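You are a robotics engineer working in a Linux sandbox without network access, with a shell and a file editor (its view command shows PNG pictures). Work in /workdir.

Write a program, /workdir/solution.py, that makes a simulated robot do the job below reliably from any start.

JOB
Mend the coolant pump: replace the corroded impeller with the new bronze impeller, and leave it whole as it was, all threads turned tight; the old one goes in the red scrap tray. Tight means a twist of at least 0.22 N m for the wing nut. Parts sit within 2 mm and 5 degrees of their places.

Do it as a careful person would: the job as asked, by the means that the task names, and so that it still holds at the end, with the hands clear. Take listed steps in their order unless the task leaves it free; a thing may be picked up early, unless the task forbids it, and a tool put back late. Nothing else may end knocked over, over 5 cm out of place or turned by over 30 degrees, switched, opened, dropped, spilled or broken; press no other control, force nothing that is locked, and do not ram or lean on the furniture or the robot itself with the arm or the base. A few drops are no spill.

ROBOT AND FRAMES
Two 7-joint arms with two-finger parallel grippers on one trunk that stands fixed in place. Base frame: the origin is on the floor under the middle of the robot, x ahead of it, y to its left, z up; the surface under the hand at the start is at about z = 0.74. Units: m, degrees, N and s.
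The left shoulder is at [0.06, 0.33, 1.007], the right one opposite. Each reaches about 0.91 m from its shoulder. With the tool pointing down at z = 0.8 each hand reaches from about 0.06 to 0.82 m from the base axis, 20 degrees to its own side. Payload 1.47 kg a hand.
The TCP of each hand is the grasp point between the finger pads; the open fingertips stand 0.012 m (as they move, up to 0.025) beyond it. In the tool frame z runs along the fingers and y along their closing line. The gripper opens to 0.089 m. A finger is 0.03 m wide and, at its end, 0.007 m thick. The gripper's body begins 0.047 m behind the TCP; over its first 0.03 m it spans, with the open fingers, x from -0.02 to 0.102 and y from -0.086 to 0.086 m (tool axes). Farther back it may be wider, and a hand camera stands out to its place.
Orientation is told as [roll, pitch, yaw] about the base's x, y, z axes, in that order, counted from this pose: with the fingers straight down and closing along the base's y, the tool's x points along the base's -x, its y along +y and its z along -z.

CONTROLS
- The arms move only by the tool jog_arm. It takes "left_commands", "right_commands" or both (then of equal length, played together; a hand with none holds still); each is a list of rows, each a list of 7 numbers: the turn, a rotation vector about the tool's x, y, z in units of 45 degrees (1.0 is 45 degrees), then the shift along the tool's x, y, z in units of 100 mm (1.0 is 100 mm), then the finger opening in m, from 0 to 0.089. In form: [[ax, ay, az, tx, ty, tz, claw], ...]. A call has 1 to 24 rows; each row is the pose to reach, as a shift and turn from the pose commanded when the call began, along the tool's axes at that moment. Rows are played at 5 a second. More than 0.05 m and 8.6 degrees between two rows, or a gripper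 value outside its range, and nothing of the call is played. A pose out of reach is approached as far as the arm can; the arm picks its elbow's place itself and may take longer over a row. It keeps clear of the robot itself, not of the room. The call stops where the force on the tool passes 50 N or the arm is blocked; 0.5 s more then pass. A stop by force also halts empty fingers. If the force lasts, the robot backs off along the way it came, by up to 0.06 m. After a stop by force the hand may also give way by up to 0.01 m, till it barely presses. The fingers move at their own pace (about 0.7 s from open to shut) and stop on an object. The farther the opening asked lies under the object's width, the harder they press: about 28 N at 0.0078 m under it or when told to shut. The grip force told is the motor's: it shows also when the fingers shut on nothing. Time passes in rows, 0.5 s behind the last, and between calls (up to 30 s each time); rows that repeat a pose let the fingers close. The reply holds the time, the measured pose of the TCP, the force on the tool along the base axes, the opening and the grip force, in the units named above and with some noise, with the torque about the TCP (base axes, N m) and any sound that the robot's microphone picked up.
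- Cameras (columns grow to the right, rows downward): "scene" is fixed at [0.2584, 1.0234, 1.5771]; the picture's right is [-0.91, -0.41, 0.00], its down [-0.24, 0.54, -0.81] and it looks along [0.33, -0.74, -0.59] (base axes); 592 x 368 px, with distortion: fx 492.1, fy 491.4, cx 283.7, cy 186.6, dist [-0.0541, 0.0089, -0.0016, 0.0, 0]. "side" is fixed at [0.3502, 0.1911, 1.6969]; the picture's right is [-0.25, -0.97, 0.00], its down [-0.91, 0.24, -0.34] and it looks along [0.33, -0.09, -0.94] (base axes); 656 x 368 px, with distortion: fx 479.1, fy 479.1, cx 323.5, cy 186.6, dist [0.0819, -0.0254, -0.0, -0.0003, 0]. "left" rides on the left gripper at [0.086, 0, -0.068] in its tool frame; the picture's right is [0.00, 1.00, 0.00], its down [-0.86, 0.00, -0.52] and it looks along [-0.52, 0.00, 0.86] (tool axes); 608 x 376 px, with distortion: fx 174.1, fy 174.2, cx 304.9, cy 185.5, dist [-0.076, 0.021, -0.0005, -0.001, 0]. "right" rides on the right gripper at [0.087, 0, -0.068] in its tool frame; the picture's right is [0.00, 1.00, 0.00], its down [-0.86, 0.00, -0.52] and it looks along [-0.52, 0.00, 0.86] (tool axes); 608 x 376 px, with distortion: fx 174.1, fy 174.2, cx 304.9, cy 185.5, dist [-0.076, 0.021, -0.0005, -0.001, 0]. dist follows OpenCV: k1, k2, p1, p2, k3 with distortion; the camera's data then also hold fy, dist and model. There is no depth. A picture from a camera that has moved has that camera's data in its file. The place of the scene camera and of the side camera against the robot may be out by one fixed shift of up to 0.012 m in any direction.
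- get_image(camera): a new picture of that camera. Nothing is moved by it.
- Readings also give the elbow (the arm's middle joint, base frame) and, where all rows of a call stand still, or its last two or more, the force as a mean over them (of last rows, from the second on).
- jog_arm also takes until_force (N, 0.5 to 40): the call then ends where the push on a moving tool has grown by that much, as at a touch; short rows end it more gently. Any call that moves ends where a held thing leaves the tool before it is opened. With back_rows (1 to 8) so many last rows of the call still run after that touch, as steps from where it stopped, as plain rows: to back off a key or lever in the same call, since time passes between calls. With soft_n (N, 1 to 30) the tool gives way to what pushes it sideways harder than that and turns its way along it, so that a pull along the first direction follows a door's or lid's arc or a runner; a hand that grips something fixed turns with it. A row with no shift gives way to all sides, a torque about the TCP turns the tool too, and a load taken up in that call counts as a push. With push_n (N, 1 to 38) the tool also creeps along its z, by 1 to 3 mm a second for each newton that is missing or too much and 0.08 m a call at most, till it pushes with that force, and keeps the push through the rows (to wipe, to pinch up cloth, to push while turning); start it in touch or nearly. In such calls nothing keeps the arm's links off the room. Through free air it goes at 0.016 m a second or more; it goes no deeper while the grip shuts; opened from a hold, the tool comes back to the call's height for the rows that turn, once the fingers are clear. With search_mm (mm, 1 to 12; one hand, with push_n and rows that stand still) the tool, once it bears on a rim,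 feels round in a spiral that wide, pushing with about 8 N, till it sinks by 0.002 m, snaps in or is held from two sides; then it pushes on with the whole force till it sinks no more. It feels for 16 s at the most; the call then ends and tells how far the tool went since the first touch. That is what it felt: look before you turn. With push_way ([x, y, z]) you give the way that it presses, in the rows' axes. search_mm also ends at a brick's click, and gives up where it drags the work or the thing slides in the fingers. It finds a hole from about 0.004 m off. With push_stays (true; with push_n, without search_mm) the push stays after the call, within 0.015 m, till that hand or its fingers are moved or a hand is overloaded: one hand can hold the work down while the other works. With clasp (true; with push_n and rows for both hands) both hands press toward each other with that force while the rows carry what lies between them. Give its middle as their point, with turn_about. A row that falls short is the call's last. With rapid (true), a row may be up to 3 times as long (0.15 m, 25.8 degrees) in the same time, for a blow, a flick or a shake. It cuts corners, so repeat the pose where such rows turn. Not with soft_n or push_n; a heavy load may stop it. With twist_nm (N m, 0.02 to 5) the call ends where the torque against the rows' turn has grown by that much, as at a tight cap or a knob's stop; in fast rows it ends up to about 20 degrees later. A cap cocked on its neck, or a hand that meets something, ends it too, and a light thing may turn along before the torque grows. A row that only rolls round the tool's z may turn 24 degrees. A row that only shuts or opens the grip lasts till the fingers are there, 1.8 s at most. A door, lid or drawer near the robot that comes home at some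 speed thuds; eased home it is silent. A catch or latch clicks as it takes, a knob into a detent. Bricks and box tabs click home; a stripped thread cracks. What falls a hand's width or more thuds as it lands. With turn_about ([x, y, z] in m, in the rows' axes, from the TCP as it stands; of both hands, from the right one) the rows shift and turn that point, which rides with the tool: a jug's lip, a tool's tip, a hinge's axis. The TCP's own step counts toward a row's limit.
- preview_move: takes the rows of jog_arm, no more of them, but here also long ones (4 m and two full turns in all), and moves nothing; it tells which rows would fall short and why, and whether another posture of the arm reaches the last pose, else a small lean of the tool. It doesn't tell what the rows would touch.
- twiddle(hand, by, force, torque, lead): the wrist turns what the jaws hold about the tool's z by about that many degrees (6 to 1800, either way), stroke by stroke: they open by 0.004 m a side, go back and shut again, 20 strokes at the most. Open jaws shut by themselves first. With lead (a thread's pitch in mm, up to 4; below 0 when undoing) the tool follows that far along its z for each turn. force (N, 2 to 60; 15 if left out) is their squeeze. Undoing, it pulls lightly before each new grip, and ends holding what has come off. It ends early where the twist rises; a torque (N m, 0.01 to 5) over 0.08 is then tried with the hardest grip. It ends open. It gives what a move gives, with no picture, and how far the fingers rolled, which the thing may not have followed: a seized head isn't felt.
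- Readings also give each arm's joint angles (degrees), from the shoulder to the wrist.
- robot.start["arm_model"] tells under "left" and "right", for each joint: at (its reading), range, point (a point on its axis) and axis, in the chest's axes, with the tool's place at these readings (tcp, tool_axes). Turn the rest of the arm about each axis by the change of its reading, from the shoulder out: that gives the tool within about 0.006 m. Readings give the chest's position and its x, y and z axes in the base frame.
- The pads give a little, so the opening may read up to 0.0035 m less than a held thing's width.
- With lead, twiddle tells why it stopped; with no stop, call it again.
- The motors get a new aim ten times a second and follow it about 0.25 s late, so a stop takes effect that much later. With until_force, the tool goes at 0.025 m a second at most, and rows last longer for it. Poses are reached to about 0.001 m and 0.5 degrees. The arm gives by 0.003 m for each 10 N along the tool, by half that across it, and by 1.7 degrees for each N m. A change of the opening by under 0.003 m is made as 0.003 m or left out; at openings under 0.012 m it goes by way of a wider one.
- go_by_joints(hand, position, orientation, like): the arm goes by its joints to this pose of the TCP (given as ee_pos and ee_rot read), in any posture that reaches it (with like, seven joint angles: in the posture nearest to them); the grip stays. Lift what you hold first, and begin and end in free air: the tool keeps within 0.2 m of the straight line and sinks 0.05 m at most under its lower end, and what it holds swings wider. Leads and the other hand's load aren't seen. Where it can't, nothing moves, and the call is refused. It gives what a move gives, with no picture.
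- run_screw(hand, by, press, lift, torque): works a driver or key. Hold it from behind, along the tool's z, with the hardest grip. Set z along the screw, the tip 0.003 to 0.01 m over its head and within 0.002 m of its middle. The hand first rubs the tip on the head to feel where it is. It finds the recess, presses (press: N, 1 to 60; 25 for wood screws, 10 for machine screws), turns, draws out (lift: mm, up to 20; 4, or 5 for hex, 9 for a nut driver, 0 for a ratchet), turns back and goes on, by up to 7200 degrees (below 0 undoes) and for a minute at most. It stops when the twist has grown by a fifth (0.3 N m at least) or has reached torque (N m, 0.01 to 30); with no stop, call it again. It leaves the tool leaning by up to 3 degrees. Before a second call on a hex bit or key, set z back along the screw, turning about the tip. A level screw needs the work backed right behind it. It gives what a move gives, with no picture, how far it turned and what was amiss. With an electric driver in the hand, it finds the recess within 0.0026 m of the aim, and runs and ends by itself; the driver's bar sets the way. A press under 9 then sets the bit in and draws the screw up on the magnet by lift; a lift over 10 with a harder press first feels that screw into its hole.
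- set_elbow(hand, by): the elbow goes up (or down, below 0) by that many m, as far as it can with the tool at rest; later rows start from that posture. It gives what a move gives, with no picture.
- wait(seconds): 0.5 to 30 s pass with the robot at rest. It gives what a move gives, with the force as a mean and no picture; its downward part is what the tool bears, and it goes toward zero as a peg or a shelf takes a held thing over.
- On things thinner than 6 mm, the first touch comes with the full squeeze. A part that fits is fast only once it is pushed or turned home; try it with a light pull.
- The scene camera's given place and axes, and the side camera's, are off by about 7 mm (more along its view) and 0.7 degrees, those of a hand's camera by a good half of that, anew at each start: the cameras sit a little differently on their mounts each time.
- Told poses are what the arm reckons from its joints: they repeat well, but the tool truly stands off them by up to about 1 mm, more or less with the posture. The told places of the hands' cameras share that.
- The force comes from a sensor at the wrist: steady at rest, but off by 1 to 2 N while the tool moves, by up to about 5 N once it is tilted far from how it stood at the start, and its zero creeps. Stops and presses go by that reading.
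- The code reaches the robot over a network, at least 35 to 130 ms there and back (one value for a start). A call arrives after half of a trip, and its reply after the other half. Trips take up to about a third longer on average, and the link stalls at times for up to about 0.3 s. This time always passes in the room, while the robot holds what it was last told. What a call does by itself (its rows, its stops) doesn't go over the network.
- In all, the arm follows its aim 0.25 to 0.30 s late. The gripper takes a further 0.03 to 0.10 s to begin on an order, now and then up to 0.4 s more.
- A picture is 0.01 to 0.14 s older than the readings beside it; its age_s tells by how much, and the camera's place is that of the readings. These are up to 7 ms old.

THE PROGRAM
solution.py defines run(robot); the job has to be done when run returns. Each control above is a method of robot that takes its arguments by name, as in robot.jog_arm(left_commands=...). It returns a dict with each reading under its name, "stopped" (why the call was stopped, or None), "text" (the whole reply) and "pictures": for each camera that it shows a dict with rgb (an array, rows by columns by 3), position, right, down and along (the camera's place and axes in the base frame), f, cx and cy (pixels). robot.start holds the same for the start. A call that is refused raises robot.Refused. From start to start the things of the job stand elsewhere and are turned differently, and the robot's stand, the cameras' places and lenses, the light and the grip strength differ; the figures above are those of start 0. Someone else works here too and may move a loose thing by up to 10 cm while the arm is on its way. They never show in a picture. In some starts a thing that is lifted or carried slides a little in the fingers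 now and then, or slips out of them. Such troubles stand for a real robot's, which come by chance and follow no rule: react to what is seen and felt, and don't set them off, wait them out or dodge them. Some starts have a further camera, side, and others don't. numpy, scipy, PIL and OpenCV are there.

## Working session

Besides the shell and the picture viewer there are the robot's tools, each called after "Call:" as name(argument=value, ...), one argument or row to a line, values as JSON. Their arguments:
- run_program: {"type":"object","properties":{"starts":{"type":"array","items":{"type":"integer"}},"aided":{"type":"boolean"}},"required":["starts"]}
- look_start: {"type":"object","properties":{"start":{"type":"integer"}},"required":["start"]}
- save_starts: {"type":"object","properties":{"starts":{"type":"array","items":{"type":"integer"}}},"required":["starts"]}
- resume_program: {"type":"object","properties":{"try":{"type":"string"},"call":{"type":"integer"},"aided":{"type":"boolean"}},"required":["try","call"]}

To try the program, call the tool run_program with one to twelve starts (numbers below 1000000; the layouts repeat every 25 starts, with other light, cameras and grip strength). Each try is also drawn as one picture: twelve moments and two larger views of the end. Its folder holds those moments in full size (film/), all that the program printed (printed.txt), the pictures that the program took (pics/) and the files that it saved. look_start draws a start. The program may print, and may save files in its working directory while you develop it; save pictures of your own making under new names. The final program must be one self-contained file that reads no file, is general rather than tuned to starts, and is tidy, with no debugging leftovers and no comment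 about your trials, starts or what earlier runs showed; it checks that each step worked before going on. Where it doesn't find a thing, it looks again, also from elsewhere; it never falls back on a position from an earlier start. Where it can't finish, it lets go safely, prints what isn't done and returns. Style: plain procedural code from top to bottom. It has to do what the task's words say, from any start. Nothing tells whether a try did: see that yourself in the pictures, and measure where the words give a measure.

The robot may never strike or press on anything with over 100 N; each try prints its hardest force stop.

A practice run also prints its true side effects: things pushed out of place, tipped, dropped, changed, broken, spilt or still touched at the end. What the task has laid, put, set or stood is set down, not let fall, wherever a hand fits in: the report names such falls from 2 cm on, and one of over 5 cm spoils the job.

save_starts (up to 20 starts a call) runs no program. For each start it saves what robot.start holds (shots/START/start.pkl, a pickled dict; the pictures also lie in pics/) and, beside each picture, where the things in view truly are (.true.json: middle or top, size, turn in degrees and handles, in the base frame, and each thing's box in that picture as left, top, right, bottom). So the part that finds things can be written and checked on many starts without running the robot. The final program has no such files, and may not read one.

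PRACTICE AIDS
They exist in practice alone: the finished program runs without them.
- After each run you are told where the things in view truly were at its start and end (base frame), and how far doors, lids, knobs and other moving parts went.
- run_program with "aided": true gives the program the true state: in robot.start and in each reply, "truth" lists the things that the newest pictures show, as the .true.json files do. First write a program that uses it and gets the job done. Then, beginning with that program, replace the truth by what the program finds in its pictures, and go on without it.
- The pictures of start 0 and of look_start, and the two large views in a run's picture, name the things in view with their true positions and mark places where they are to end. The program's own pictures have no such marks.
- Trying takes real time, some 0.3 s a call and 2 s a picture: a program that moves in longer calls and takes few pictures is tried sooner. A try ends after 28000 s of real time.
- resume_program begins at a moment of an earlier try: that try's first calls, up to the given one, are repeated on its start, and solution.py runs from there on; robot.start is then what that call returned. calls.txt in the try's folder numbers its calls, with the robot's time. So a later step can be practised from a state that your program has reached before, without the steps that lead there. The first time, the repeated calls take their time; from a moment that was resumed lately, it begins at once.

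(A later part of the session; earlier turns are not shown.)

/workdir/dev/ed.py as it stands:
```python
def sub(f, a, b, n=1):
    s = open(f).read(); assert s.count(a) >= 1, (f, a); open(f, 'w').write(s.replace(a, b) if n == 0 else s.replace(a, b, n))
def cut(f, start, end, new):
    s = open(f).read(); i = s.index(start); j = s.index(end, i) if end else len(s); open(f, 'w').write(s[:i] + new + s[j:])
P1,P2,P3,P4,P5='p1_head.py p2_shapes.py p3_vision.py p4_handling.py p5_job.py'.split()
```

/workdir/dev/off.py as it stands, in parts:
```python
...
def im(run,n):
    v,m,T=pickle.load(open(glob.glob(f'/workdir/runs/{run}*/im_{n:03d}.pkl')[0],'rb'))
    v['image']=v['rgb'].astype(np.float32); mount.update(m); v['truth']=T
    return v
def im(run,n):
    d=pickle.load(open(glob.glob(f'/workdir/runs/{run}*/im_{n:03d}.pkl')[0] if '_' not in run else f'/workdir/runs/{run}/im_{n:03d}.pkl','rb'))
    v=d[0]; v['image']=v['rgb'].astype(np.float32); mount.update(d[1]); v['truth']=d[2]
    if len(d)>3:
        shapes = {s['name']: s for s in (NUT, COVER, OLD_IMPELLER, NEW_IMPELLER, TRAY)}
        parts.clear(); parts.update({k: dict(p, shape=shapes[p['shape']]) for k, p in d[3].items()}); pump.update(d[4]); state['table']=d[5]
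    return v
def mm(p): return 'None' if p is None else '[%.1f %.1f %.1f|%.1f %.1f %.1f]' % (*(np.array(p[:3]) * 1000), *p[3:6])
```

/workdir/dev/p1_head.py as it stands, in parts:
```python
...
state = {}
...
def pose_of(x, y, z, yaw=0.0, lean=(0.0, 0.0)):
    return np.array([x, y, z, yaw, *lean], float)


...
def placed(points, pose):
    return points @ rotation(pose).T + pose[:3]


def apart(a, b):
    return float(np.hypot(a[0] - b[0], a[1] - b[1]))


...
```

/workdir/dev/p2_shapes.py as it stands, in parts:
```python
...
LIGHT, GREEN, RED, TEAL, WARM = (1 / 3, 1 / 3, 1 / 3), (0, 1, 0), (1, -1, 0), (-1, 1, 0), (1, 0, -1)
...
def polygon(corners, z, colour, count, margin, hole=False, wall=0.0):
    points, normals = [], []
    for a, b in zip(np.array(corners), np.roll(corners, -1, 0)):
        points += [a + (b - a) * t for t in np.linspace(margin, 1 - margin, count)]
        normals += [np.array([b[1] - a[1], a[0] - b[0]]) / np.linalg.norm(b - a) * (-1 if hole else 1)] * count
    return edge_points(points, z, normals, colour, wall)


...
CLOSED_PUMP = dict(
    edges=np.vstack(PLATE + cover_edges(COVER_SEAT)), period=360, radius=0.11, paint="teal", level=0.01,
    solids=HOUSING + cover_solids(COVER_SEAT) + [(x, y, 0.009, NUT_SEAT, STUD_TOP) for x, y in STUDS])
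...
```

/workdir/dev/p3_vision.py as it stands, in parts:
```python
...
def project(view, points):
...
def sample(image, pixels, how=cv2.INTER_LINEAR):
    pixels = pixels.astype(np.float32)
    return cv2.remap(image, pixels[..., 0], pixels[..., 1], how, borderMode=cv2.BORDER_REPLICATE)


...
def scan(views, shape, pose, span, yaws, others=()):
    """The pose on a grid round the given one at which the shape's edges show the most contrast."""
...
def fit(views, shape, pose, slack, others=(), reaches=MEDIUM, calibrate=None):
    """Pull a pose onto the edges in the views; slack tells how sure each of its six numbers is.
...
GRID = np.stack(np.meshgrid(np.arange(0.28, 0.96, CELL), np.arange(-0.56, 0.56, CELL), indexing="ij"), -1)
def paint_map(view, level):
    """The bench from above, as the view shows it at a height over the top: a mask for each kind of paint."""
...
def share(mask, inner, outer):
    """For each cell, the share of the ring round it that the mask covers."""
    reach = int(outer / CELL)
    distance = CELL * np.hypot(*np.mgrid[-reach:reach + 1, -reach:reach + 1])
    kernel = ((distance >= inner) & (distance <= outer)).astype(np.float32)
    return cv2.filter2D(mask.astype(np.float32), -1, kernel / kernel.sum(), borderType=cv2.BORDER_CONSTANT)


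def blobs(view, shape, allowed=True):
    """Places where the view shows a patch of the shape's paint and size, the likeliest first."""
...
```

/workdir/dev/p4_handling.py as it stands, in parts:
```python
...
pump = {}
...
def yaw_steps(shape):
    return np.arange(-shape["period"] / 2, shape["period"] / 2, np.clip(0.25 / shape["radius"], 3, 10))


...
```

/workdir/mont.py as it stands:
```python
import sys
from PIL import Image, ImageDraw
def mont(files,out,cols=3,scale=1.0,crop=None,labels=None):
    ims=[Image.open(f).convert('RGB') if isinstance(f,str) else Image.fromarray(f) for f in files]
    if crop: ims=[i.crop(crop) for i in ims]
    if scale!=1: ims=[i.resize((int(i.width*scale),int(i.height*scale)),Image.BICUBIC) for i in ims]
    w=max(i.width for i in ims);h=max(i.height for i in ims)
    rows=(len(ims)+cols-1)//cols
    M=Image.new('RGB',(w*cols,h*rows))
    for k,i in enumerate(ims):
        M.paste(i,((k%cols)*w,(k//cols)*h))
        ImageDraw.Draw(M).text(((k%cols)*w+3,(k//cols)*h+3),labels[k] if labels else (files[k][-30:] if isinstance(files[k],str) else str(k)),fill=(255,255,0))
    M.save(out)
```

Call:
run_program(
  starts=[39,59,41],
  aided=true,
)

```text
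start 39: the program ran to its end; ended at 1133 s after 583 calls; force stops 0; side effects: none; picture: runs/024_start39/film.png
truly, at the start (base frame, m): bronze impeller middle [0.763, 0.211, 0.754], turned 147.0 degrees; pump cover middle [0.671, 0.03, 0.824], turned -90.0 degrees; wing nut middle [0.726, 0.03, 0.822], turned -90.0 degrees; wing nut middle [0.627, 0.087, 0.822], turned -90.0 degrees; wing nut middle [0.627, -0.027, 0.822], turned -90.0 degrees; corroded impeller middle [0.66, 0.03, 0.797], turned -90.0 degrees; scrap top [0.61, -0.188, 0.744], turned -83.0 degrees; red scrap tray middle [0.61, -0.188, 0.755], turned -83.0 degrees
truly, at the end (base frame, m): bronze impeller middle [0.66, 0.03, 0.797], turned 150.0 degrees; pump cover middle [0.672, 0.03, 0.824], turned -90.0 degrees; wing nut middle [0.726, 0.03, 0.822], turned -79.0 degrees; wing nut middle [0.627, 0.087, 0.822], turned 173.0 degrees; wing nut middle [0.627, -0.027, 0.822], turned 153.0 degrees; corroded impeller middle [0.611, -0.188, 0.758], turned -113.0 degrees; scrap top [0.61, -0.188, 0.744], turned -83.0 degrees
The pump is mended.

start 59: the program ran to its end; ended at 1127 s after 607 calls; force stops 0; side effects: none; picture: runs/024_start59/film.png
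truly, at the start (base frame, m): bronze impeller middle [0.59, 0.204, 0.754], turned -75.0 degrees; pump cover middle [0.621, 0.03, 0.824], turned -90.0 degrees; wing nut middle [0.676, 0.03, 0.822], turned -90.0 degrees; wing nut middle [0.577, 0.087, 0.822], turned -90.0 degrees; wing nut middle [0.577, -0.027, 0.822], turned -90.0 degrees; corroded impeller middle [0.61, 0.03, 0.797], turned -90.0 degrees; scrap top [0.651, -0.287, 0.744], turned -79.0 degrees
truly, at the end (base frame, m): bronze impeller middle [0.61, 0.03, 0.797], turned -91.0 degrees; pump cover middle [0.622, 0.03, 0.824], turned -90.0 degrees; wing nut middle [0.676, 0.03, 0.822], turned 155.0 degrees; wing nut middle [0.577, 0.087, 0.822], turned 170.0 degrees; wing nut middle [0.577, -0.027, 0.822], turned 152.0 degrees; corroded impeller middle [0.651, -0.286, 0.758], turned -118.0 degrees; scrap top [0.651, -0.287, 0.744], turned -79.0 degrees
The pump is mended.

start 41: the program ran to its end; ended at 1272 s after 708 calls; force stops 0; side effects: none; picture: runs/024_start41/film.png
truly, at the start (base frame, m): bronze impeller middle [0.766, 0.278, 0.754], turned 38.0 degrees; pump cover middle [0.622, -0.02, 0.824], turned -90.0 degrees; wing nut middle [0.676, -0.02, 0.822], turned -90.0 degrees; wing nut middle [0.577, 0.037, 0.822], turned -90.0 degrees; wing nut middle [0.577, -0.077, 0.822], turned -90.0 degrees; corroded impeller middle [0.61, -0.02, 0.797], turned -90.0 degrees; scrap top [0.6, -0.287, 0.744], turned -121.0 degrees; red scrap tray middle [0.6, -0.287, 0.755], turned -121.0 degrees
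truly, at the end (base frame, m): bronze impeller middle [0.61, -0.02, 0.797], turned 30.0 degrees; pump cover middle [0.622, -0.019, 0.824], turned -90.0 degrees; wing nut middle [0.676, -0.02, 0.822], turned 131.0 degrees; wing nut middle [0.577, 0.037, 0.822], turned 155.0 degrees; wing nut middle [0.577, -0.077, 0.822], turned 116.0 degrees; corroded impeller middle [0.603, -0.288, 0.758], turned -122.0 degrees; scrap top [0.6, -0.287, 0.744], turned -121.0 degrees; red scrap tray middle [0.6, -0.287, 0.755], turned -121.0 degrees
the wing nut does not go home; trying again
The pump is mended.
```

```bash
cd /workdir/runs; for s in 39 59 41; do echo == $s; grep "TEST" 024_start$s/log.txt | python3 -c "
import sys,re
out=''
for l in sys.stdin:
    l=l.split('TEST',1)[1].strip()
    if l.startswith('searched'): out+=' | '+re.sub(r' [lr] \[.*F ',' F',l).split(' T ')[0]
    elif l.startswith(\"['\") or l.startswith('[\"') or l.startswith('[]'): out+=' | '+l[:150]
    elif l.startswith('[('): out+=' | '+l
    else: out+='\n'+l
print(out)
"; done | cut -c1-330
```

```text
== 39

bronze impeller off 0.4 -1.1 gap 16.4 | searched 7 s gap 0.1 at [ 0.5 -0.2] F[0.3, 0.1, -1.4] | ["left joints allow a turn about the tool's z of: [60.0, -330.0]", 'the left tool went since the first touch: [-0.0007, 0.0004, -0.0005]', 'stopped in | [([0.66, 0.03, 0.798], 151.0, 0)]
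bronze impeller off 0.7 -1.9 gap 22.5 | searched 4 s gap -0.1 at [ 0.3 -0. ] F[1.3, 0.1, -1.4] | ["left joints allow a turn about the tool's z of: [60.0, -330.0]", 'the left tool went since the first touch: [-0.0007, 0.0004, -0.0082]', 'stopped in | [([0.66, 0.03, 0.798], 152.0, 0)]
bronze impeller off -3.0 -0.3 gap 28.0 | searched 4 s gap -0.4 at [0.1 0.4] F[0.7, -0.1, -0.8] | ["left joints allow a turn about the tool's z of: [60.0, -320.0]", 'the left tool went since the first touch: [0.0028, 0.0007, -0.0282]', 'stopped in  | [([0.66, 0.03, 0.798], 152.0, 0)]
cover off -0.3 1.2 gap -0.0
cover off 1.9 0.7 gap 19.7 | searched 3 s gap -0.1 at [1.  0.6] F[0.1, -1.1, -1.7] | ["left joints allow a turn about the tool's z of: [40.0, -340.0]", 'the left tool went since the first touch: [-0.001, 0.0007, -0.0197]', 'stopped in  | [([0.672, 0.031, 0.824], -90.0, 0)]
cover off -2.2 2.0 gap 20.2 | searched 4 s gap -0.1 at [-0.   1.1] F[0.1, -0.2, -1.9] | ["left joints allow a turn about the tool's z of: [40.0, -340.0]", 'the left tool went since the first touch: [0.0012, -0.0004, -0.0197]', 'stopped in | [([0.672, 0.031, 0.824], -90.0, 0)]
wing nut off -1.0 0.7 gap 0.3
wing nut off 1.9 0.6 gap 5.9 | searched 5 s gap 0.2 at [-0.7 -0.1] F[1.7, -0.3, 1.4] | ["left joints allow a turn about the tool's z of: [170.0, -200.0]", 'the left tool went since the first touch: [-0.0034, -0.0008, -0.0058]', 'stopped  | [([0.726, 0.03, 0.829], -41.0, 0)]
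wing nut off 2.9 0.9 gap 5.8 | searched 5 s gap -0.1 at [-0.9 -0.2] F[1.3, -0.4, 1.3] | ["left joints allow a turn about the tool's z of: [170.0, -200.0]", 'the left tool went since the first touch: [-0.0046, -0.0006, -0.0058]', 'stopped  | [([0.726, 0.03, 0.829], -41.0, 0)]
wing nut off 1.2 -0.0 gap 4.2 | searched 6 s gap -0.3 at [-0.1  0.5] F[0.5, -0.2, 1.1] | ["left joints allow a turn about the tool's z of: [70.0, -320.0]", 'the left tool went since the first touch: [-0.0006, 0.0006, -0.0046]', 'stopped in | [([0.627, 0.087, 0.829], -152.0, 0)]
wing nut off -1.2 -1.6 gap 5.4 | searched 6 s gap -0.5 at [0.4 0.6] F[1.2, -1.3, 0.8] | ["left joints allow a turn about the tool's z of: [70.0, -320.0]", 'the left tool went since the first touch: [0.0014, 0.0025, -0.0057]', 'stopped in  | [([0.627, 0.087, 0.829], -152.0, 0)]
wing nut off 0.3 3.0 gap 4.4 | searched 7 s gap -0.8 at [0.5 0.5] F[0.8, -1.9, 1.1] | ["left joints allow a turn about the tool's z of: [70.0, -320.0]", 'the left tool went since the first touch: [-0.0001, -0.0015, -0.005]', 'stopped in | [([0.627, 0.087, 0.829], -151.0, 0)]
wing nut off -1.1 0.5 gap -0.0
wing nut off 2.0 -0.3 gap 5.8 | searched 5 s gap -0.2 at [-0.8  0.2] F[1.1, -0.3, 0.9] | ["left joints allow a turn about the tool's z of: [60.0, -330.0]", 'the left tool went since the first touch: [-0.0029, 0.0009, -0.0055]', 'stopped in | [([0.627, -0.027, 0.829], -173.0, 0)]
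wing nut off 2.4 -1.8 gap 5.8 | searched 5 s gap 0.1 at [-0.7  0.1] F[0.7, -1.7, 0.5] | ["left joints allow a turn about the tool's z of: [60.0, -330.0]", 'the left tool went since the first touch: [-0.003, 0.0021, -0.0058]', 'stopped in  | [([0.627, -0.027, 0.829], -173.0, 0)]
== 59

bronze impeller off 0.4 -1.1 gap 11.1 | searched 3 s gap 0.9 at [0.3 0.4] F[0.5, 0.7, -1.6] | ["left joints allow a turn about the tool's z of: [60.0, -340.0]", 'the left tool went since the first touch: [-0.001, 0.0002, -0.0092]', 'stopped in  | [([0.61, 0.03, 0.798], -91.0, 0)]
bronze impeller off 0.7 -1.9 gap 23.2 | searched 20 s gap 0.7 at [0.7 0.4] F[10.4, -5.7, 2.4] | ["left joints allow a turn about the tool's z of: [60.0, -340.0]", 'the left tool went since the first touch: [-0.0016, 0.0008, -0.0006]'] None | [([0.61, 0.03, 0.798], -90.0, 1)]
bronze impeller off -3.0 -0.3 gap 16.1 | searched 4 s gap 1.2 at [-1.4  0.4] F[0.9, 0.2, -0.8] | ["left joints allow a turn about the tool's z of: [60.0, -330.0]", 'the left tool went since the first touch: [0.0014, 0.0002, -0.0147]', 'stopped in  | [([0.61, 0.03, 0.798], -93.0, 0)]
cover off -0.3 1.2 gap 0.2
cover off 1.9 0.7 gap 19.5 | searched 3 s gap 0.2 at [0.4 1.1] F[-0.2, -0.4, -1.1] | ["left joints allow a turn about the tool's z of: [50.0, -340.0]", 'the left tool went since the first touch: [-0.001, 0.0007, -0.0195]', 'stopped in  | [([0.622, 0.031, 0.824], -90.0, 0)]
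cover off -2.2 2.0 gap 20.2 | searched 3 s gap -0.4 at [0.2 0.6] F[-0.1, -0.3, -0.6] | ["left joints allow a turn about the tool's z of: [50.0, -330.0]", 'the left tool went since the first touch: [0.0017, -0.0009, -0.02]', 'stopped in r | [([0.622, 0.03, 0.824], -90.0, 0)]
wing nut off -1.0 0.7 gap 0.2
wing nut off 1.9 0.6 gap 5.7 | searched 4 s gap 0.3 at [-0.6 -0.3] F[0.7, -0.8, 0.9] | ["left joints allow a turn about the tool's z of: [50.0, -330.0]", 'the left tool went since the first touch: [-0.0028, -0.001, -0.0055]', 'stopped in | [([0.676, 0.03, 0.829], -171.0, 0)]
wing nut off 2.9 0.9 gap 5.9 | searched 4 s gap 0.3 at [-1.1 -0.4] F[0.5, -0.8, 1.5] | ["left joints allow a turn about the tool's z of: [50.0, -330.0]", 'the left tool went since the first touch: [-0.0038, -0.0008, -0.0055]', 'stopped i | [([0.676, 0.03, 0.829], -171.0, 0)]
wing nut off 1.2 -0.0 gap 4.7 | searched 7 s gap -0.2 at [0.5 0.9] F[-0.1, 0.6, 0.5] | ["left joints allow a turn about the tool's z of: [80.0, -330.0]", 'the left tool went since the first touch: [-0.0004, 0.0009, -0.0046]', 'stopped in | [([0.577, 0.087, 0.829], -150.0, 0)]
wing nut off -1.2 -1.6 gap 5.6 | searched 5 s gap 0.4 at [0.5 0.8] F[0.0, -0.9, 0.7] | ["left joints allow a turn about the tool's z of: [80.0, -330.0]", 'the left tool went since the first touch: [0.0016, 0.003, -0.0053]', 'stopped in r | [([0.577, 0.087, 0.829], -150.0, 0)]
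wing nut off 0.3 3.0 gap 4.4 | searched 6 s gap -0.0 at [0.6 1. ] F[0.3, -0.8, 1.4] | ["left joints allow a turn about the tool's z of: [80.0, -330.0]", 'the left tool went since the first touch: [-0.0002, -0.0006, -0.0039]', 'stopped i | [([0.577, 0.087, 0.829], -150.0, 0)]
wing nut off -1.1 0.5 gap -0.3
wing nut off 2.0 -0.3 gap 5.5 | searched 4 s gap -0.0 at [-1.1  0.7] F[0.2, -0.7, 1.3] | ["left joints allow a turn about the tool's z of: [60.0, -320.0]", 'the left tool went since the first touch: [-0.0031, 0.0014, -0.0055]', 'stopped in | [([0.577, -0.027, 0.829], -172.0, 0)]
wing nut off 2.4 -1.8 gap 5.8 | searched 5 s gap 0.1 at [-0.8  0.5] F[0.0, -1.1, 0.8] | ["left joints allow a turn about the tool's z of: [60.0, -330.0]", 'the left tool went since the first touch: [-0.0032, 0.0025, -0.0056]', 'stopped in | [([0.577, -0.027, 0.829], -172.0, 0)]
== 41

bronze impeller off 0.4 -1.1 gap 24.1 | searched 10 s gap -0.0 at [ 0.4 -0.1] F[0.2, 0.4, -2.4] | ["left joints allow a turn about the tool's z of: [70.0, -320.0]", 'the left tool went since the first touch: [-0.0007, 0.0001, -0.0005]', 'stopped in | [([0.61, -0.02, 0.798], 31.0, 0)]
bronze impeller off 0.7 -1.9 gap 23.2 | searched 3 s gap -0.3 at [0.4 0.1] F[0.5, 0.4, -2.5] | ["left joints allow a turn about the tool's z of: [70.0, -320.0]", 'the left tool went since the first touch: [-0.0012, 0.0008, -0.0235]', 'stopped in | [([0.61, -0.02, 0.798], 32.0, 0)]
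bronze impeller off -3.0 -0.3 gap 21.2 | searched 6 s gap -0.3 at [-0.6  0.1] F[0.7, 0.3, -1.8] | ["left joints allow a turn about the tool's z of: [70.0, -310.0]", 'the left tool went since the first touch: [0.0019, 0.0, -0.018]', 'stopped in row  | [([0.61, -0.02, 0.798], 31.0, 1)]
cover off -0.3 1.2 gap 18.0 | searched 10 s gap -1.8 at [-0.1 -0.3] F[-0.1, 0.3, -1.8] | ["right joints allow a turn about the tool's z of: [350.0, -20.0]", 'the right tool went since the first touch: [-0.0008, -0.001, -0.0011]', 'stopped  | [([0.621, -0.02, 0.824], -90.0, 0)]
cover off 1.9 0.7 gap 18.1 | searched 3 s gap -2.0 at [ 0.8 -0.4] F[-0.4, -0.2, -1.7] | ["right joints allow a turn about the tool's z of: [350.0, -20.0]", 'the right tool went since the first touch: [-0.0008, -0.0009, -0.02]', 'stopped i | [([0.622, -0.02, 0.824], -90.0, 0)]
cover off -2.2 2.0 gap 18.7 | searched 8 s gap -3.1 at [ 1.3 -0.5] F[0.0, 0.3, -2.4] | ["right joints allow a turn about the tool's z of: [350.0, -30.0]", 'the right tool went since the first touch: [0.0024, -0.0026, -0.0217]', 'stopped  | [([0.622, -0.02, 0.824], -90.0, 0)]
wing nut off -1.0 0.7 gap -0.3
wing nut off 1.9 0.6 gap 5.2 | searched 5 s gap -0.7 at [-0.5  0.2] F[0.6, 0.4, 0.7] | ["right joints allow a turn about the tool's z of: [340.0, -30.0]", 'the right tool went since the first touch: [-0.003, -0.0006, -0.0059]', 'stopped  | [([0.676, -0.02, 0.829], 170.0, 0)]
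wing nut off 2.9 0.9 gap 5.2 | searched 7 s gap -0.6 at [-0.7  0.3] F[1.1, 0.4, 0.6] | ["right joints allow a turn about the tool's z of: [340.0, -40.0]", 'the right tool went since the first touch: [-0.0042, -0.0006, -0.0058]', 'stopped | [([0.676, -0.02, 0.829], 169.0, 0)]
wing nut off 1.2 -0.0 gap 5.1 | searched 4 s gap -0.3 at [-0.9 -0.7] F[-0.1, 0.7, 0.5] | ["right joints allow a turn about the tool's z of: [340.0, -50.0]", 'the right tool went since the first touch: [-0.0029, -0.0015, -0.0055]', 'stopped | [([0.577, 0.037, 0.829], 171.0, 0)]
wing nut off -1.2 -1.6 gap -0.2
wing nut off 0.3 3.0 gap 5.5 | searched 6 s gap -0.2 at [-1.2 -0.5] F[0.7, 0.5, 0.5] | ["right joints allow a turn about the tool's z of: [340.0, -50.0]", 'the right tool went since the first touch: [-0.0022, -0.004, -0.0056]', 'stopped  | [([0.577, 0.037, 0.829], 172.0, 0)]
wing nut off -1.1 0.5 gap 4.0 | searched 6 s gap -0.7 at [-1.3 -0.8] F[0.4, -0.4, 0.5] | ["right joints allow a turn about the tool's z of: [340.0, -50.0]", 'the right tool went since the first touch: [-0.0006, -0.0012, -0.0046]', 'stopped | [([0.577, 0.037, 0.829], 172.0, 0)]
wing nut off 2.0 -0.3 gap 5.2 | searched 7 s gap -0.7 at [-1.7 -0.5] F[0.7, -0.1, 0.8] | ["right joints allow a turn about the tool's z of: [340.0, -50.0]", 'the right tool went since the first touch: [-0.0041, -0.0003, -0.0055]', 'stopped | [([0.577, 0.037, 0.829], 174.0, 0)]
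wing nut off 2.4 -1.8 gap 5.3 | searched 12 s gap -6.6 at [10.5 -5.8] F[0.6, 0.6, 1.0] | ["right joints allow a turn about the tool's z of: [340.0, -50.0]", 'the right tool went since the first touch: [0.0074, -0.0049, -0.0116]', 'stopped  | [([0.59, 0.032, 0.824], -170.0, 25)]
wing nut off 0.7 -1.0 gap 3.8 | searched 8 s gap -0.8 at [ 0.  -1.2] F[0.3, 0.3, 0.3] | ["right joints allow a turn about the tool's z of: [330.0, -80.0]", 'the right tool went since the first touch: [-0.0007, -0.0004, -0.0046]', 'stopped | [([0.577, -0.077, 0.829], 151.0, 0)]
wing nut off -1.6 1.3 gap 5.0 | searched 5 s gap -0.6 at [-0.2 -0.6] F[0.5, 0.5, 0.7] | ["right joints allow a turn about the tool's z of: [330.0, -60.0]", 'the right tool went since the first touch: [0.001, -0.0021, -0.0054]', 'stopped i | [([0.577, -0.077, 0.829], 152.0, 0)]
wing nut off -3.0 0.1 gap 5.2 | searched 3 s gap -0.3 at [-0.4 -0.5] F[0.5, 0.4, 0.8] | ["right joints allow a turn about the tool's z of: [330.0, -60.0]", 'the right tool went since the first touch: [0.0017, -0.0011, -0.0053]', 'stopped  | [([0.577, -0.077, 0.829], 153.0, 0)]
```

```bash
cd /workdir/runs; awk '/STEP tighten/{f=1} f' 024_start39/log.txt | cut -c1-195 | head -32
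```

```text
1038.1 #506 STEP tighten
1046.1 #513   fingers 0.000 l [726.2 29.9 818.6|110.2 -2.0 -4.7] F [-1.7, -0.5, 0.5] T [0.14, 0.16, 0.02] o 0.016 28.7
1047.3 #514     twist aim [727.3 30.2 818.9|98.2 -2.0 -4.6] l [726.4 28.9 818.7|98.1 -2.0 -4.3] F [-1.0, -2.5, 0.0] T [0.03, 0.21, 0.0] o 0.0157 27.4
1048.3 #515     twist aim [727.3 30.2 818.9|94.2 -2.0 -4.6] l [726.3 29.2 818.7|94.0 -2.4 -4.3] F [-1.6, -2.3, 0.0] T [0.11, 0.19, -0.03] o 0.0157 28.5
1049.3 #516     twist aim [727.3 30.2 818.9|90.2 -2.0 -4.6] l [726.3 29.3 818.8|90.6 -2.3 -4.4] F [-0.3, -2.6, -0.1] T [0.13, 0.31, 0.14] o 0.0151 27.8
1050.6 #517     twist aim [727.3 30.2 818.9|86.2 -2.0 -4.6] l [726.3 29.4 818.5|86.8 -2.1 -4.2] F [-0.4, -2.4, -0.2] T [0.06, 0.38, 0.29] o 0.0157 27.7
1051.6 #518     twist aim [727.3 30.2 818.9|82.2 -2.0 -4.6] l [726.4 29.5 818.6|83.0 -2.1 -4.1] F [-1.3, -2.4, 0.5] T [-0.07, 0.38, 0.46] o 0.0157 27.1
1052.8 #519   fingers 0.046 l [727.3 30.0 819.0|82.5 -2.0 -4.6] F [1.1, -0.9, -0.3] T [0.13, 0.17, -0.01] o 0.0456 0.0
1052.8 #519 STEP tighten
1060.5 #525   fingers 0.000 l [627.2 87.2 817.3|198.4 -0.1 -0.0] F [0.7, 0.0, 0.0] T [0.06, 0.12, -0.01] o 0.016 28.2
1061.7 #526     twist aim [627.5 87.2 817.1|186.4 0.0 0.0] l [627.0 87.1 817.3|186.5 0.0 0.0] F [1.2, -0.6, 0.0] T [0.09, 0.12, -0.05] o 0.0151 27.6
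1062.7 #527     twist aim [627.5 87.2 817.1|182.4 0.0 0.0] l [627.0 87.1 817.3|182.7 0.1 0.0] F [1.4, -0.4, -0.1] T [0.15, 0.13, 0.11] o 0.0151 27.4
1063.7 #528     twist aim [627.5 87.2 817.1|178.4 0.0 0.0] l [627.0 87.1 817.3|178.6 0.1 -0.0] F [1.4, -1.5, -0.1] T [0.17, 0.09, 0.1] o 0.0148 27.8
1064.8 #529     twist aim [627.5 87.2 817.1|174.4 0.0 0.0] l [627.0 87.1 817.3|174.9 0.1 -0.0] F [0.7, -1.1, -0.2] T [0.14, 0.09, 0.18] o 0.0148 27.7
1065.8 #530     twist aim [627.5 87.2 817.1|170.4 0.0 0.0] l [627.0 87.1 817.3|170.8 0.1 -0.0] F [1.3, -1.0, -0.4] T [0.11, -0.02, 0.16] o 0.0148 27.7
1066.8 #531     twist aim [627.5 87.2 817.1|166.4 0.0 0.0] l [627.0 87.1 817.3|166.8 0.1 -0.0] F [1.8, -1.5, 0.0] T [0.02, 0.04, 0.31] o 0.0148 27.8
1067.8 #532     twist aim [627.5 87.2 817.1|162.4 0.0 0.0] l [627.0 87.2 817.3|162.9 0.2 -0.1] F [0.5, -0.8, 0.4] T [0.13, 0.31, 0.29] o 0.0151 27.7
1068.8 #533     twist aim [627.5 87.2 817.1|158.4 0.0 0.0] l [627.0 87.2 817.2|159.0 0.2 -0.1] F [1.5, -1.6, -0.1] T [0.03, -0.04, 0.37] o 0.0151 27.4
1069.8 #534     twist aim [627.5 87.2 817.1|154.4 0.0 0.0] l [627.0 87.2 817.2|155.3 0.2 -0.1] F [2.5, -1.4, -0.2] T [0.08, 0.28, 0.43] o 0.0151 28.4
1071.1 #535   fingers 0.046 l [627.0 87.2 817.2|154.2 0.2 -0.1] F [0.7, -0.7, -0.2] T [0.09, 0.11, 0.0] o 0.0465 0.1
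1071.1 #535 STEP tighten
1079.7 #541   fingers 0.000 l [628.3 -27.3 816.9|170.2 0.0 0.1] F [0.9, -0.6, 0.0] T [0.12, 0.09, -0.02] o 0.016 28.1
1080.9 #542     twist aim [628.0 -27.1 817.1|158.4 0.0 0.0] l [628.1 -27.4 816.9|158.5 0.1 0.1] F [0.5, -0.9, 0.1] T [0.09, 0.09, -0.04] o 0.0157 27.7
1081.9 #543     twist aim [628.0 -27.1 817.1|154.4 0.0 0.0] l [628.1 -27.5 816.9|154.4 0.1 -0.0] F [0.6, -0.8, -0.1] T [0.1, 0.09, -0.09] o 0.0151 28.0
1082.9 #544     twist aim [628.0 -27.1 817.1|150.4 0.0 0.0] l [628.1 -27.5 816.9|150.8 0.0 0.0] F [0.4, -0.6, -0.2] T [-0.01, -0.01, 0.15] o 0.0151 27.7
1083.9 #545     twist aim [628.0 -27.1 817.1|146.4 0.0 0.0] l [628.1 -27.5 816.9|146.8 -0.1 0.1] F [-0.4, 0.1, 0.0] T [-0.1, -0.05, 0.21] o 0.0151 27.6
1085.0 #546     twist aim [628.0 -27.1 817.1|142.4 0.0 0.0] l [628.0 -27.6 816.9|143.1 -0.2 0.0] F [1.3, -1.4, -0.1] T [0.06, 0.28, 0.25] o 0.0151 28.3
1086.0 #547     twist aim [628.0 -27.1 817.1|138.4 0.0 0.0] l [627.9 -27.5 816.9|139.2 -0.3 0.1] F [-0.9, 0.7, 1.3] T [0.0, 0.13, 0.28] o 0.0151 28.1
1087.0 #548     twist aim [628.0 -27.1 817.1|134.4 0.0 0.0] l [627.9 -27.6 816.9|135.1 -0.1 0.1] F [1.1, -0.8, -0.2] T [0.07, 0.4, 0.44] o 0.0151 27.9
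1088.2 #549   fingers 0.046 l [628.0 -27.6 816.9|134.5 -0.1 0.1] F [0.8, -0.5, -0.2] T [0.05, 0.12, -0.01] o 0.0465 0.0
1088.2 #549 STEP tighten
1095.4 #555   fingers 0.000 l [726.3 30.1 819.0|102.9 -1.9 -4.6] F [-2.0, 0.4, 0.5] T [0.11, 0.18, 0.0] o 0.016 28.4
```

```bash
cd /workdir/dev; cat > a4.py <<'E'
from off import *
V=[im('022_start14',n) for n in (35,36,37)]
c=np.array([0.513,-0.031,0.748])
g=np.arange(-0.026,0.026,0.0001)
def rect(v,c,R,off=0.0016):
    X,Y=np.meshgrid(g,-g); P=np.stack([X,Y,np.full_like(X,off)],-1)@R.T+c
    return sample(v['image'],project(v,P),cv2.INTER_CUBIC)
from scipy.optimize import minimize
def frame(yaw,roll,pitch=0): return Rotation.from_euler('ZYX',[yaw,roll,pitch],degrees=True).as_matrix()
def masks(p):
    R=frame(-147,p[0],p[2]); out=[]
    for v in V:
        a=rect(v,c+[0,0,p[1]/1000],R).mean(2); b=np.median(a); out.append(np.clip((a-b)/25,0,1))
    return out
def cost(p):
    m=masks(p); return sum(np.abs(m[i]-m[j]).mean() for i,j in ((0,1),(0,2),(1,2)))
best=min((minimize(cost,[r,0,0],method='Nelder-Mead',options=dict(initial_simplex=np.array([[r,0,0],[r+5,0,0],[r,2,0],[r,0,5]]),maxfev=120)) for r in (-20,20)),key=lambda r:r.fun)
print(best.x,best.fun)
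p=best.x;R=frame(-147,p[0],p[2])
ims=[]
for v in V:
    a=np.clip(rect(v,c+[0,0,p[1]/1000],R)*1.3,0,255).astype(np.uint8).copy()
    for k in range(10,520,50): a[k,::4]=(255,0,0); a[::4,k]=(255,0,0)
    ims.append(a)
mont(ims,'/workdir/v/a.png',3)
E
python3 a4.py
```

```text
[-17.1144   0.1726  -3.3011] 0.2559961676597595
```

View /workdir/v/a.png

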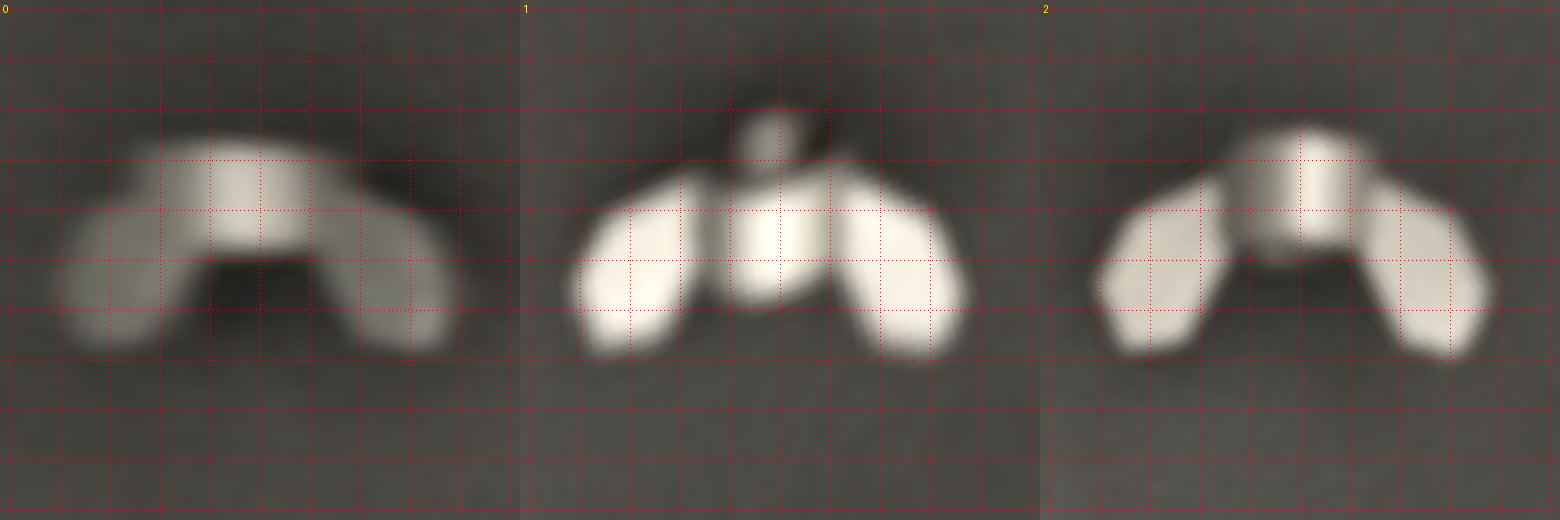

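```bash
cd /workdir/dev; cat >> p2_shapes.py <<'E'
# A nut on its side has its wing tips on its y axis and its hub toward +x.
WING = np.array([(0.0117, 0.0072), (0.0083, 0.0156), (0, 0.0195), (-0.0063, 0.0168), (-0.0051, 0.0106), (0.0035, 0.0064)])
LYING_NUT = dict(
    NUT, edges=np.vstack([polygon(wing, 0.008, LIGHT, 4, 0.2) for wing in (WING, WING[::-1] * [1, -1])]),
    period=360, level=0.008)
E
cat > a5.py <<'E'
from off import *
import os,re
rows=[]
t0=time.time()
for d in sorted(glob.glob('/workdir/runs/022_start*')):
    run=os.path.basename(d)
    ns=sorted(int(f[3:6]) for f in os.listdir(d) if f.startswith('im_'))
    for n in ns[9::2]:
        v=im(run,n)
        if not parts: continue
        nuts=[t for t in v['truth'] if t['name']=='wing nut']
        if not any(t['tilt']>40 for t in nuts): continue
        h=v['hand']
        for place in blobs(v,NUT,np.linalg.norm(GRID-h[:2],axis=-1)<0.25):
            r=[]
            for sh,sl in ((NUT,[0.01,0.01,0.0005,5,0.3,0.3]),(LYING_NUT,[0.01,0.01,0.002,5,15,15])):
                p=scan([v],sh,pose_of(*place,state['table']),0.016,yaw_steps(sh)); p,q=fit([v],sh,p,sl); r.append((q,p))
            t=min(nuts,key=lambda t:apart(t['centre'],place)); kind='false' if apart(t['centre'],place)>0.02 or t['centre'][2]>0.77 else 'tilt%d'%(30*round(t['tilt']/30))
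            rows.append((kind,r[0][0],r[1][0],np.linalg.norm(v['position']-[*place,0.74]),run,n,r[1][1],t,place))
pickle.dump(rows,open('/tmp/rows.pkl','wb'))
for k in sorted({r[0] for r in rows}):
    R=[r for r in rows if r[0]==k]; a=np.array([r[1:3] for r in R])
    print(k,len(R),'upright',np.percentile(a[:,0],[0,10,50,90,99,100]).round(2),'lying',np.percentile(a[:,1],[0,10,50,90,99,100]).round(2))
for r in sorted([r for r in rows if r[0]=='false'],key=lambda r:-max(r[1:3]))[:14]: print(r[0],'%.2f %.2f d %.2f'%r[1:4],r[4],r[5],mm(r[6]))
for r in [r for r in rows if r[0] in('tilt90','tilt120')][::5]: print(r[0],'%.2f %.2f d %.2f'%r[1:4],r[4],r[5],mm(r[6]),r[7]['centre'],r[7]['yaw'])
print(time.time()-t0)
E
python3 a5.py
```

```text
false 285 upright [0.09 0.21 0.38 0.53 0.65 0.86] lying [0.17 0.31 0.5  0.71 0.84 0.94]
tilt0 12 upright [0.86 0.9  0.9  0.93 0.98 0.98] lying [0.25 0.3  0.41 0.48 0.5  0.5 ]
tilt120 3 upright [0.24 0.25 0.28 0.3  0.31 0.31] lying [0.65 0.65 0.67 0.87 0.91 0.92]
tilt90 22 upright [0.24 0.29 0.38 0.51 0.59 0.6 ] lying [0.27 0.48 0.72 0.92 0.94 0.94]
false 0.43 0.94 d 0.37 022_start15 37 [694.0 158.8 740.4|-170.4 -2.3 13.7]
false 0.65 0.87 d 0.31 022_start3 33 [627.0 -268.6 739.1|-80.9 -13.7 10.1]
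false 0.86 0.49 d 0.24 022_start12 41 [591.3 71.0 739.8|2.9 -0.7 13.5]
false 0.50 0.85 d 0.39 022_start12 45 [656.5 -90.6 739.5|-77.2 -5.4 -3.9]
false 0.36 0.83 d 0.22 022_start1 29 [599.8 143.9 739.6|-30.0 0.5 -1.2]
false 0.38 0.82 d 0.18 022_start5 19 [546.6 -41.8 739.0|-1.3 18.7 13.6]
false 0.36 0.82 d 0.33 022_start5 25 [725.0 8.2 738.9|-177.2 1.2 17.4]
false 0.46 0.82 d 0.34 022_start5 29 [916.0 52.4 739.1|-178.0 -0.9 0.9]
false 0.41 0.81 d 0.31 022_start12 39 [715.2 63.4 740.5|-183.8 1.4 20.8]
false 0.41 0.79 d 0.32 022_start12 39 [717.2 34.3 740.6|-178.0 -6.5 21.7]
false 0.50 0.79 d 0.35 022_start3 37 [633.9 70.7 739.6|-62.6 12.7 8.6]
false 0.36 0.79 d 0.31 022_start5 15 [653.9 -17.6 738.8|21.1 -16.7 32.8]
false 0.45 0.79 d 0.29 022_start5 47 [678.4 -3.7 739.1|-177.4 1.2 29.5]
false 0.26 0.78 d 0.37 022_start1 33 [670.2 -29.0 740.3|-73.9 -9.9 -1.9]
tilt90 0.38 0.85 d 0.24 022_start1 25 [578.0 98.2 739.0|-100.0 -17.1 -8.6] [0.575, 0.094, 0.748] -8.0
tilt90 0.33 0.66 d 0.18 022_start14 33 [555.8 10.2 739.6|-151.3 -10.3 -3.5] [0.548, 0.01, 0.748] 110.0
tilt90 0.34 0.48 d 0.29 022_start15 43 [523.0 89.9 740.4|-108.7 -2.4 -3.1] [0.52, 0.078, 0.748] -82.0
tilt120 0.24 0.67 d 0.13 022_start3 29 [403.0 -75.7 737.3|119.4 -14.6 -1.9] [0.4, -0.071, 0.747] -152.0
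tilt90 0.48 0.60 d 0.20 022_start5 33 [579.5 -15.6 739.1|70.6 -7.5 -11.2] [0.562, -0.017, 0.748] 56.0
78.59433197975159
```

```bash
cd /workdir/dev; cat > /tmp/e.py <<'E'
exec(open('ed.py').read())
cut(P2,'# A nut on its side',None,'''

def nut_on_side(roll, pitch, height):
    """A nut that lies with its wing tips on the y axis and its hub toward +x."""
    wing = np.array([(11.7, 7.2), (8.3, 15.6), (0, 19.5), (-6.3, 16.8), (-5.1, 10.6), (3.5, 6.4)]) / 1000
    edges = np.vstack([polygon(corners, 0.0016, LIGHT, 4, 0.2) for corners in (wing, wing[::-1] * [1, -1])])
    edges[:, :3] = placed(edges[:, :3], pose_of(0, 0, height, 0, (roll, pitch)))
    return dict(NUT, edges=edges, period=360, lying=True)


NUT_FORMS = [NUT, nut_on_side(19, 0, 0.008), nut_on_side(-19, 0, 0.008), nut_on_side(0, -30, 0.005)]
''')
E
python3 /tmp/e.py; cat > a5.py <<'E'
from off import *
import os,re
rows=[]
t0=time.time()
for d in sorted(glob.glob('/workdir/runs/022_start*')):
    run=os.path.basename(d)
    ns=sorted(int(f[3:6]) for f in os.listdir(d) if f.startswith('im_'))
    for n in ns[9:]:
        v=im(run,n)
        if not parts: continue
        nuts=[t for t in v['truth'] if t['name']=='wing nut']
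        if not any(t['tilt']>40 for t in nuts) and n%6: continue
        h=v['hand']; M=paint_map(v,0.008); B=share(M['bench'],0.026,0.04); Lt=share(M['light'],0.026,0.04)
        oth=[(CLOSED_PUMP,pump[v['camera']])]
        for place in blobs(v,NUT,(np.linalg.norm(GRID-h[:2],axis=-1)<0.25)&(B>0.3)):
            r=[]
            for sh in NUT_FORMS:
                p=scan([v],sh,pose_of(*place,state['table']),0.016,yaw_steps(sh),oth); p,q=fit([v],sh,p,[0.01,0.01,0.0005,5,0.3,0.3],oth); r.append((q,p))
            t=min(nuts,key=lambda t:apart(t['centre'],place)); kind='false' if apart(t['centre'],place)>0.022 or t['centre'][2]>0.77 else 'tilt%d'%(30*round(t['tilt']/30))
            b=max(r[1:],key=lambda x:x[0]); k=np.unravel_index(np.linalg.norm(GRID-place,axis=-1).argmin(),B.shape)
            rows.append((kind,r[0][0],b[0],np.linalg.norm(v['position']-[*place,0.74]),run,n,b[1],t,place,B[k],Lt[k],b[1][:2]-pump[v['camera']][:2]))
pickle.dump(rows,open('/tmp/rows.pkl','wb'))
for k in sorted({r[0] for r in rows}):
    R=[r for r in rows if r[0]==k]; a=np.array([r[1:3]+r[9:11] for r in R])
    print(k,len(R),*[(nm,np.percentile(a[:,i],[0,10,50,90,100]).round(2)) for i,nm in enumerate(('up','ly','bench','light'))])
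for r in sorted([r for r in rows if r[0]=='false'],key=lambda r:-max(r[1:3]))[:24]: print(r[0],'%.2f %.2f d %.2f'%r[1:4],r[4],r[5],mm(r[6]),'%.2f %.2f'%r[9:11],r[11].round(3))
for r in sorted([r for r in rows if r[0] in('tilt90','tilt120')],key=lambda r:r[2])[:10]: print(r[0],'%.2f %.2f d %.2f'%r[1:4],r[4],r[5],mm(r[6]),r[7]['centre'],r[7]['yaw'],'%.2f %.2f'%r[9:11])
print(time.time()-t0)
E
python3 a5.py
```

```text
false 636 ('up', array([0.  , 0.  , 0.29, 0.52, 0.86])) ('ly', array([0.  , 0.07, 0.42, 0.67, 0.94])) ('bench', array([0.31, 0.31, 0.37, 0.52, 0.75])) ('light', array([-0.  ,  0.06,  0.31,  0.51,  0.67]))
tilt0 51 ('up', array([0.55, 0.86, 0.91, 0.98, 1.  ])) ('ly', array([0.27, 0.33, 0.38, 0.54, 0.62])) ('bench', array([0.34, 0.81, 0.86, 1.  , 1.  ])) ('light', array([-0.  , -0.  ,  0.  ,  0.  ,  0.19]))
tilt120 8 ('up', array([0.16, 0.22, 0.3 , 0.38, 0.45])) ('ly', array([0.44, 0.44, 0.53, 0.74, 0.88])) ('bench', array([0.39, 0.6 , 0.72, 1.  , 1.  ])) ('light', array([-0.  ,  0.  ,  0.  ,  0.03,  0.1 ]))
tilt90 60 ('up', array([0.17, 0.22, 0.36, 0.52, 0.76])) ('ly', array([0.35, 0.5 , 0.68, 0.86, 0.94])) ('bench', array([0.32, 0.38, 0.53, 0.98, 1.  ])) ('light', array([-0.  ,  0.  ,  0.09,  0.22,  0.52]))
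false 0.46 0.94 d 0.28 022_start4 30 [702.4 5.2 739.5|-129.7 -0.0 -0.0] 0.33 0.24 [0.093 0.076]
false 0.66 0.88 d 0.20 022_start0 30 [594.2 146.7 740.6|-184.5 -0.0 -0.0] 0.36 0.06 [-0.067  0.016]
false 0.86 0.62 d 0.24 022_start12 41 [599.9 79.7 740.0|131.4 0.0 -0.0] 0.41 0.11 [-0.061 -0.   ]
false 0.00 0.83 d 0.25 022_start14 29 [605.0 -9.6 740.4|-59.4 -0.0 0.0] 0.34 0.33 [-0.056 -0.039]
false 0.52 0.83 d 0.24 022_start15 24 [544.0 100.5 740.3|-173.9 0.0 0.0] 0.32 0.12 [-0.067 -0.029]
false 0.52 0.83 d 0.33 022_start15 26 [663.8 -22.8 740.3|-40.9 -0.0 -0.0] 0.37 0.40 [ 0.053 -0.153]
false 0.40 0.83 d 0.33 022_start15 27 [664.1 -23.1 740.3|-41.4 -0.0 -0.0] 0.37 0.39 [ 0.054 -0.153]
false 0.00 0.83 d 0.33 022_start15 39 [664.4 -23.1 740.3|-40.7 -0.0 -0.0] 0.38 0.40 [ 0.054 -0.153]
false 0.11 0.83 d 0.33 022_start15 48 [664.5 -23.8 740.3|-40.7 -0.0 -0.0] 0.36 0.42 [ 0.054 -0.154]
false 0.65 0.82 d 0.31 022_start3 33 [618.3 -256.2 739.5|149.5 0.0 0.0] 0.32 0.01 [-0.042 -0.186]
false 0.62 0.81 d 0.25 022_start15 24 [547.3 161.6 740.2|158.4 -0.1 0.0] 0.40 0.08 [-0.063  0.032]
false 0.47 0.80 d 0.35 022_start3 30 [824.3 -168.7 739.6|45.8 0.0 0.0] 0.37 0.28 [ 0.164 -0.099]
false 0.55 0.79 d 0.25 022_start15 37 [546.9 160.5 740.2|158.4 -0.1 0.0] 0.38 0.07 [-0.064  0.031]
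false 0.55 0.79 d 0.25 022_start4 24 [545.6 -69.9 739.5|-159.7 0.0 0.0] 0.32 0.11 [-0.064  0.001]
false 0.53 0.79 d 0.22 022_start0 30 [597.9 132.4 740.4|-158.6 0.1 0.0] 0.36 0.06 [-0.063  0.002]
false 0.40 0.78 d 0.17 022_start4 42 [490.9 -8.9 739.4|-99.9 -0.0 0.1] 0.37 -0.00 [-0.119  0.062]
false 0.57 0.78 d 0.37 022_start0 18 [824.8 184.7 740.5|-126.4 0.0 0.0] 0.74 0.19 [0.164 0.054]
false 0.45 0.76 d 0.23 022_start4 42 [543.1 -91.6 739.5|107.5 0.0 0.0] 0.39 0.00 [-0.066 -0.021]
false 0.50 0.75 d 0.22 022_start12 18 [597.1 68.1 740.0|-159.7 0.0 -0.0] 0.41 0.07 [-0.064 -0.012]
false 0.46 0.75 d 0.25 022_start14 30 [604.2 -9.3 740.4|120.0 -0.0 -0.0] 0.34 0.57 [-0.057 -0.039]
false 0.47 0.74 d 0.17 022_start15 34 [480.1 99.1 740.3|-151.4 -0.0 -0.0] 0.36 -0.00 [-0.131 -0.031]
false 0.51 0.73 d 0.29 022_start14 40 [591.8 34.9 740.4|0.0 -0.0 0.0] 0.40 0.08 [-0.069  0.006]
false 0.34 0.73 d 0.23 022_start2 12 [543.9 44.2 738.7|2.8 -0.0 -0.0] 0.52 0.37 [-0.064  0.064]
false 0.53 0.73 d 0.22 022_start12 30 [597.6 68.6 740.0|-159.0 0.1 -0.0] 0.41 0.08 [-0.063 -0.012]
tilt90 0.23 0.35 d 0.29 022_start15 56 [528.7 80.2 740.3|90.4 0.0 0.0] [0.52, 0.078, 0.748] -82.0 0.39 0.43
tilt90 0.17 0.41 d 0.29 022_start15 33 [508.1 80.0 740.3|-180.7 0.0 -0.0] [0.52, 0.078, 0.748] -82.0 0.38 0.42
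tilt90 0.48 0.42 d 0.16 022_start22 37 [591.5 -37.1 740.0|153.7 0.0 0.0] [0.573, -0.045, 0.748] 10.0 0.46 0.10
tilt90 0.45 0.44 d 0.19 022_start22 35 [570.7 -47.7 740.0|116.4 0.0 0.0] [0.573, -0.045, 0.748] 10.0 0.51 0.04
tilt120 0.24 0.44 d 0.13 022_start3 29 [402.6 -73.9 739.7|120.2 0.0 -0.0] [0.4, -0.071, 0.747] -152.0 0.72 0.00
tilt120 0.29 0.44 d 0.13 022_start3 34 [402.4 -73.3 739.4|117.9 0.0 -0.0] [0.4, -0.071, 0.747] -152.0 0.72 0.00
tilt120 0.16 0.46 d 0.13 022_start3 28 [402.8 -74.0 739.6|120.1 -0.0 -0.0] [0.4, -0.071, 0.747] -152.0 0.69 -0.00
tilt90 0.52 0.48 d 0.29 022_start1 37 [584.3 88.3 739.5|-110.6 0.0 0.0] [0.575, 0.094, 0.748] -8.0 0.51 0.19
tilt90 0.33 0.50 d 0.14 022_start15 40 [524.2 75.9 740.1|-168.6 -0.0 -0.0] [0.52, 0.078, 0.748] -82.0 0.60 0.05
tilt90 0.48 0.50 d 0.15 022_start22 36 [573.6 -50.5 739.8|99.1 0.1 -0.0] [0.573, -0.045, 0.748] 10.0 0.47 0.10
406.90485978126526
```

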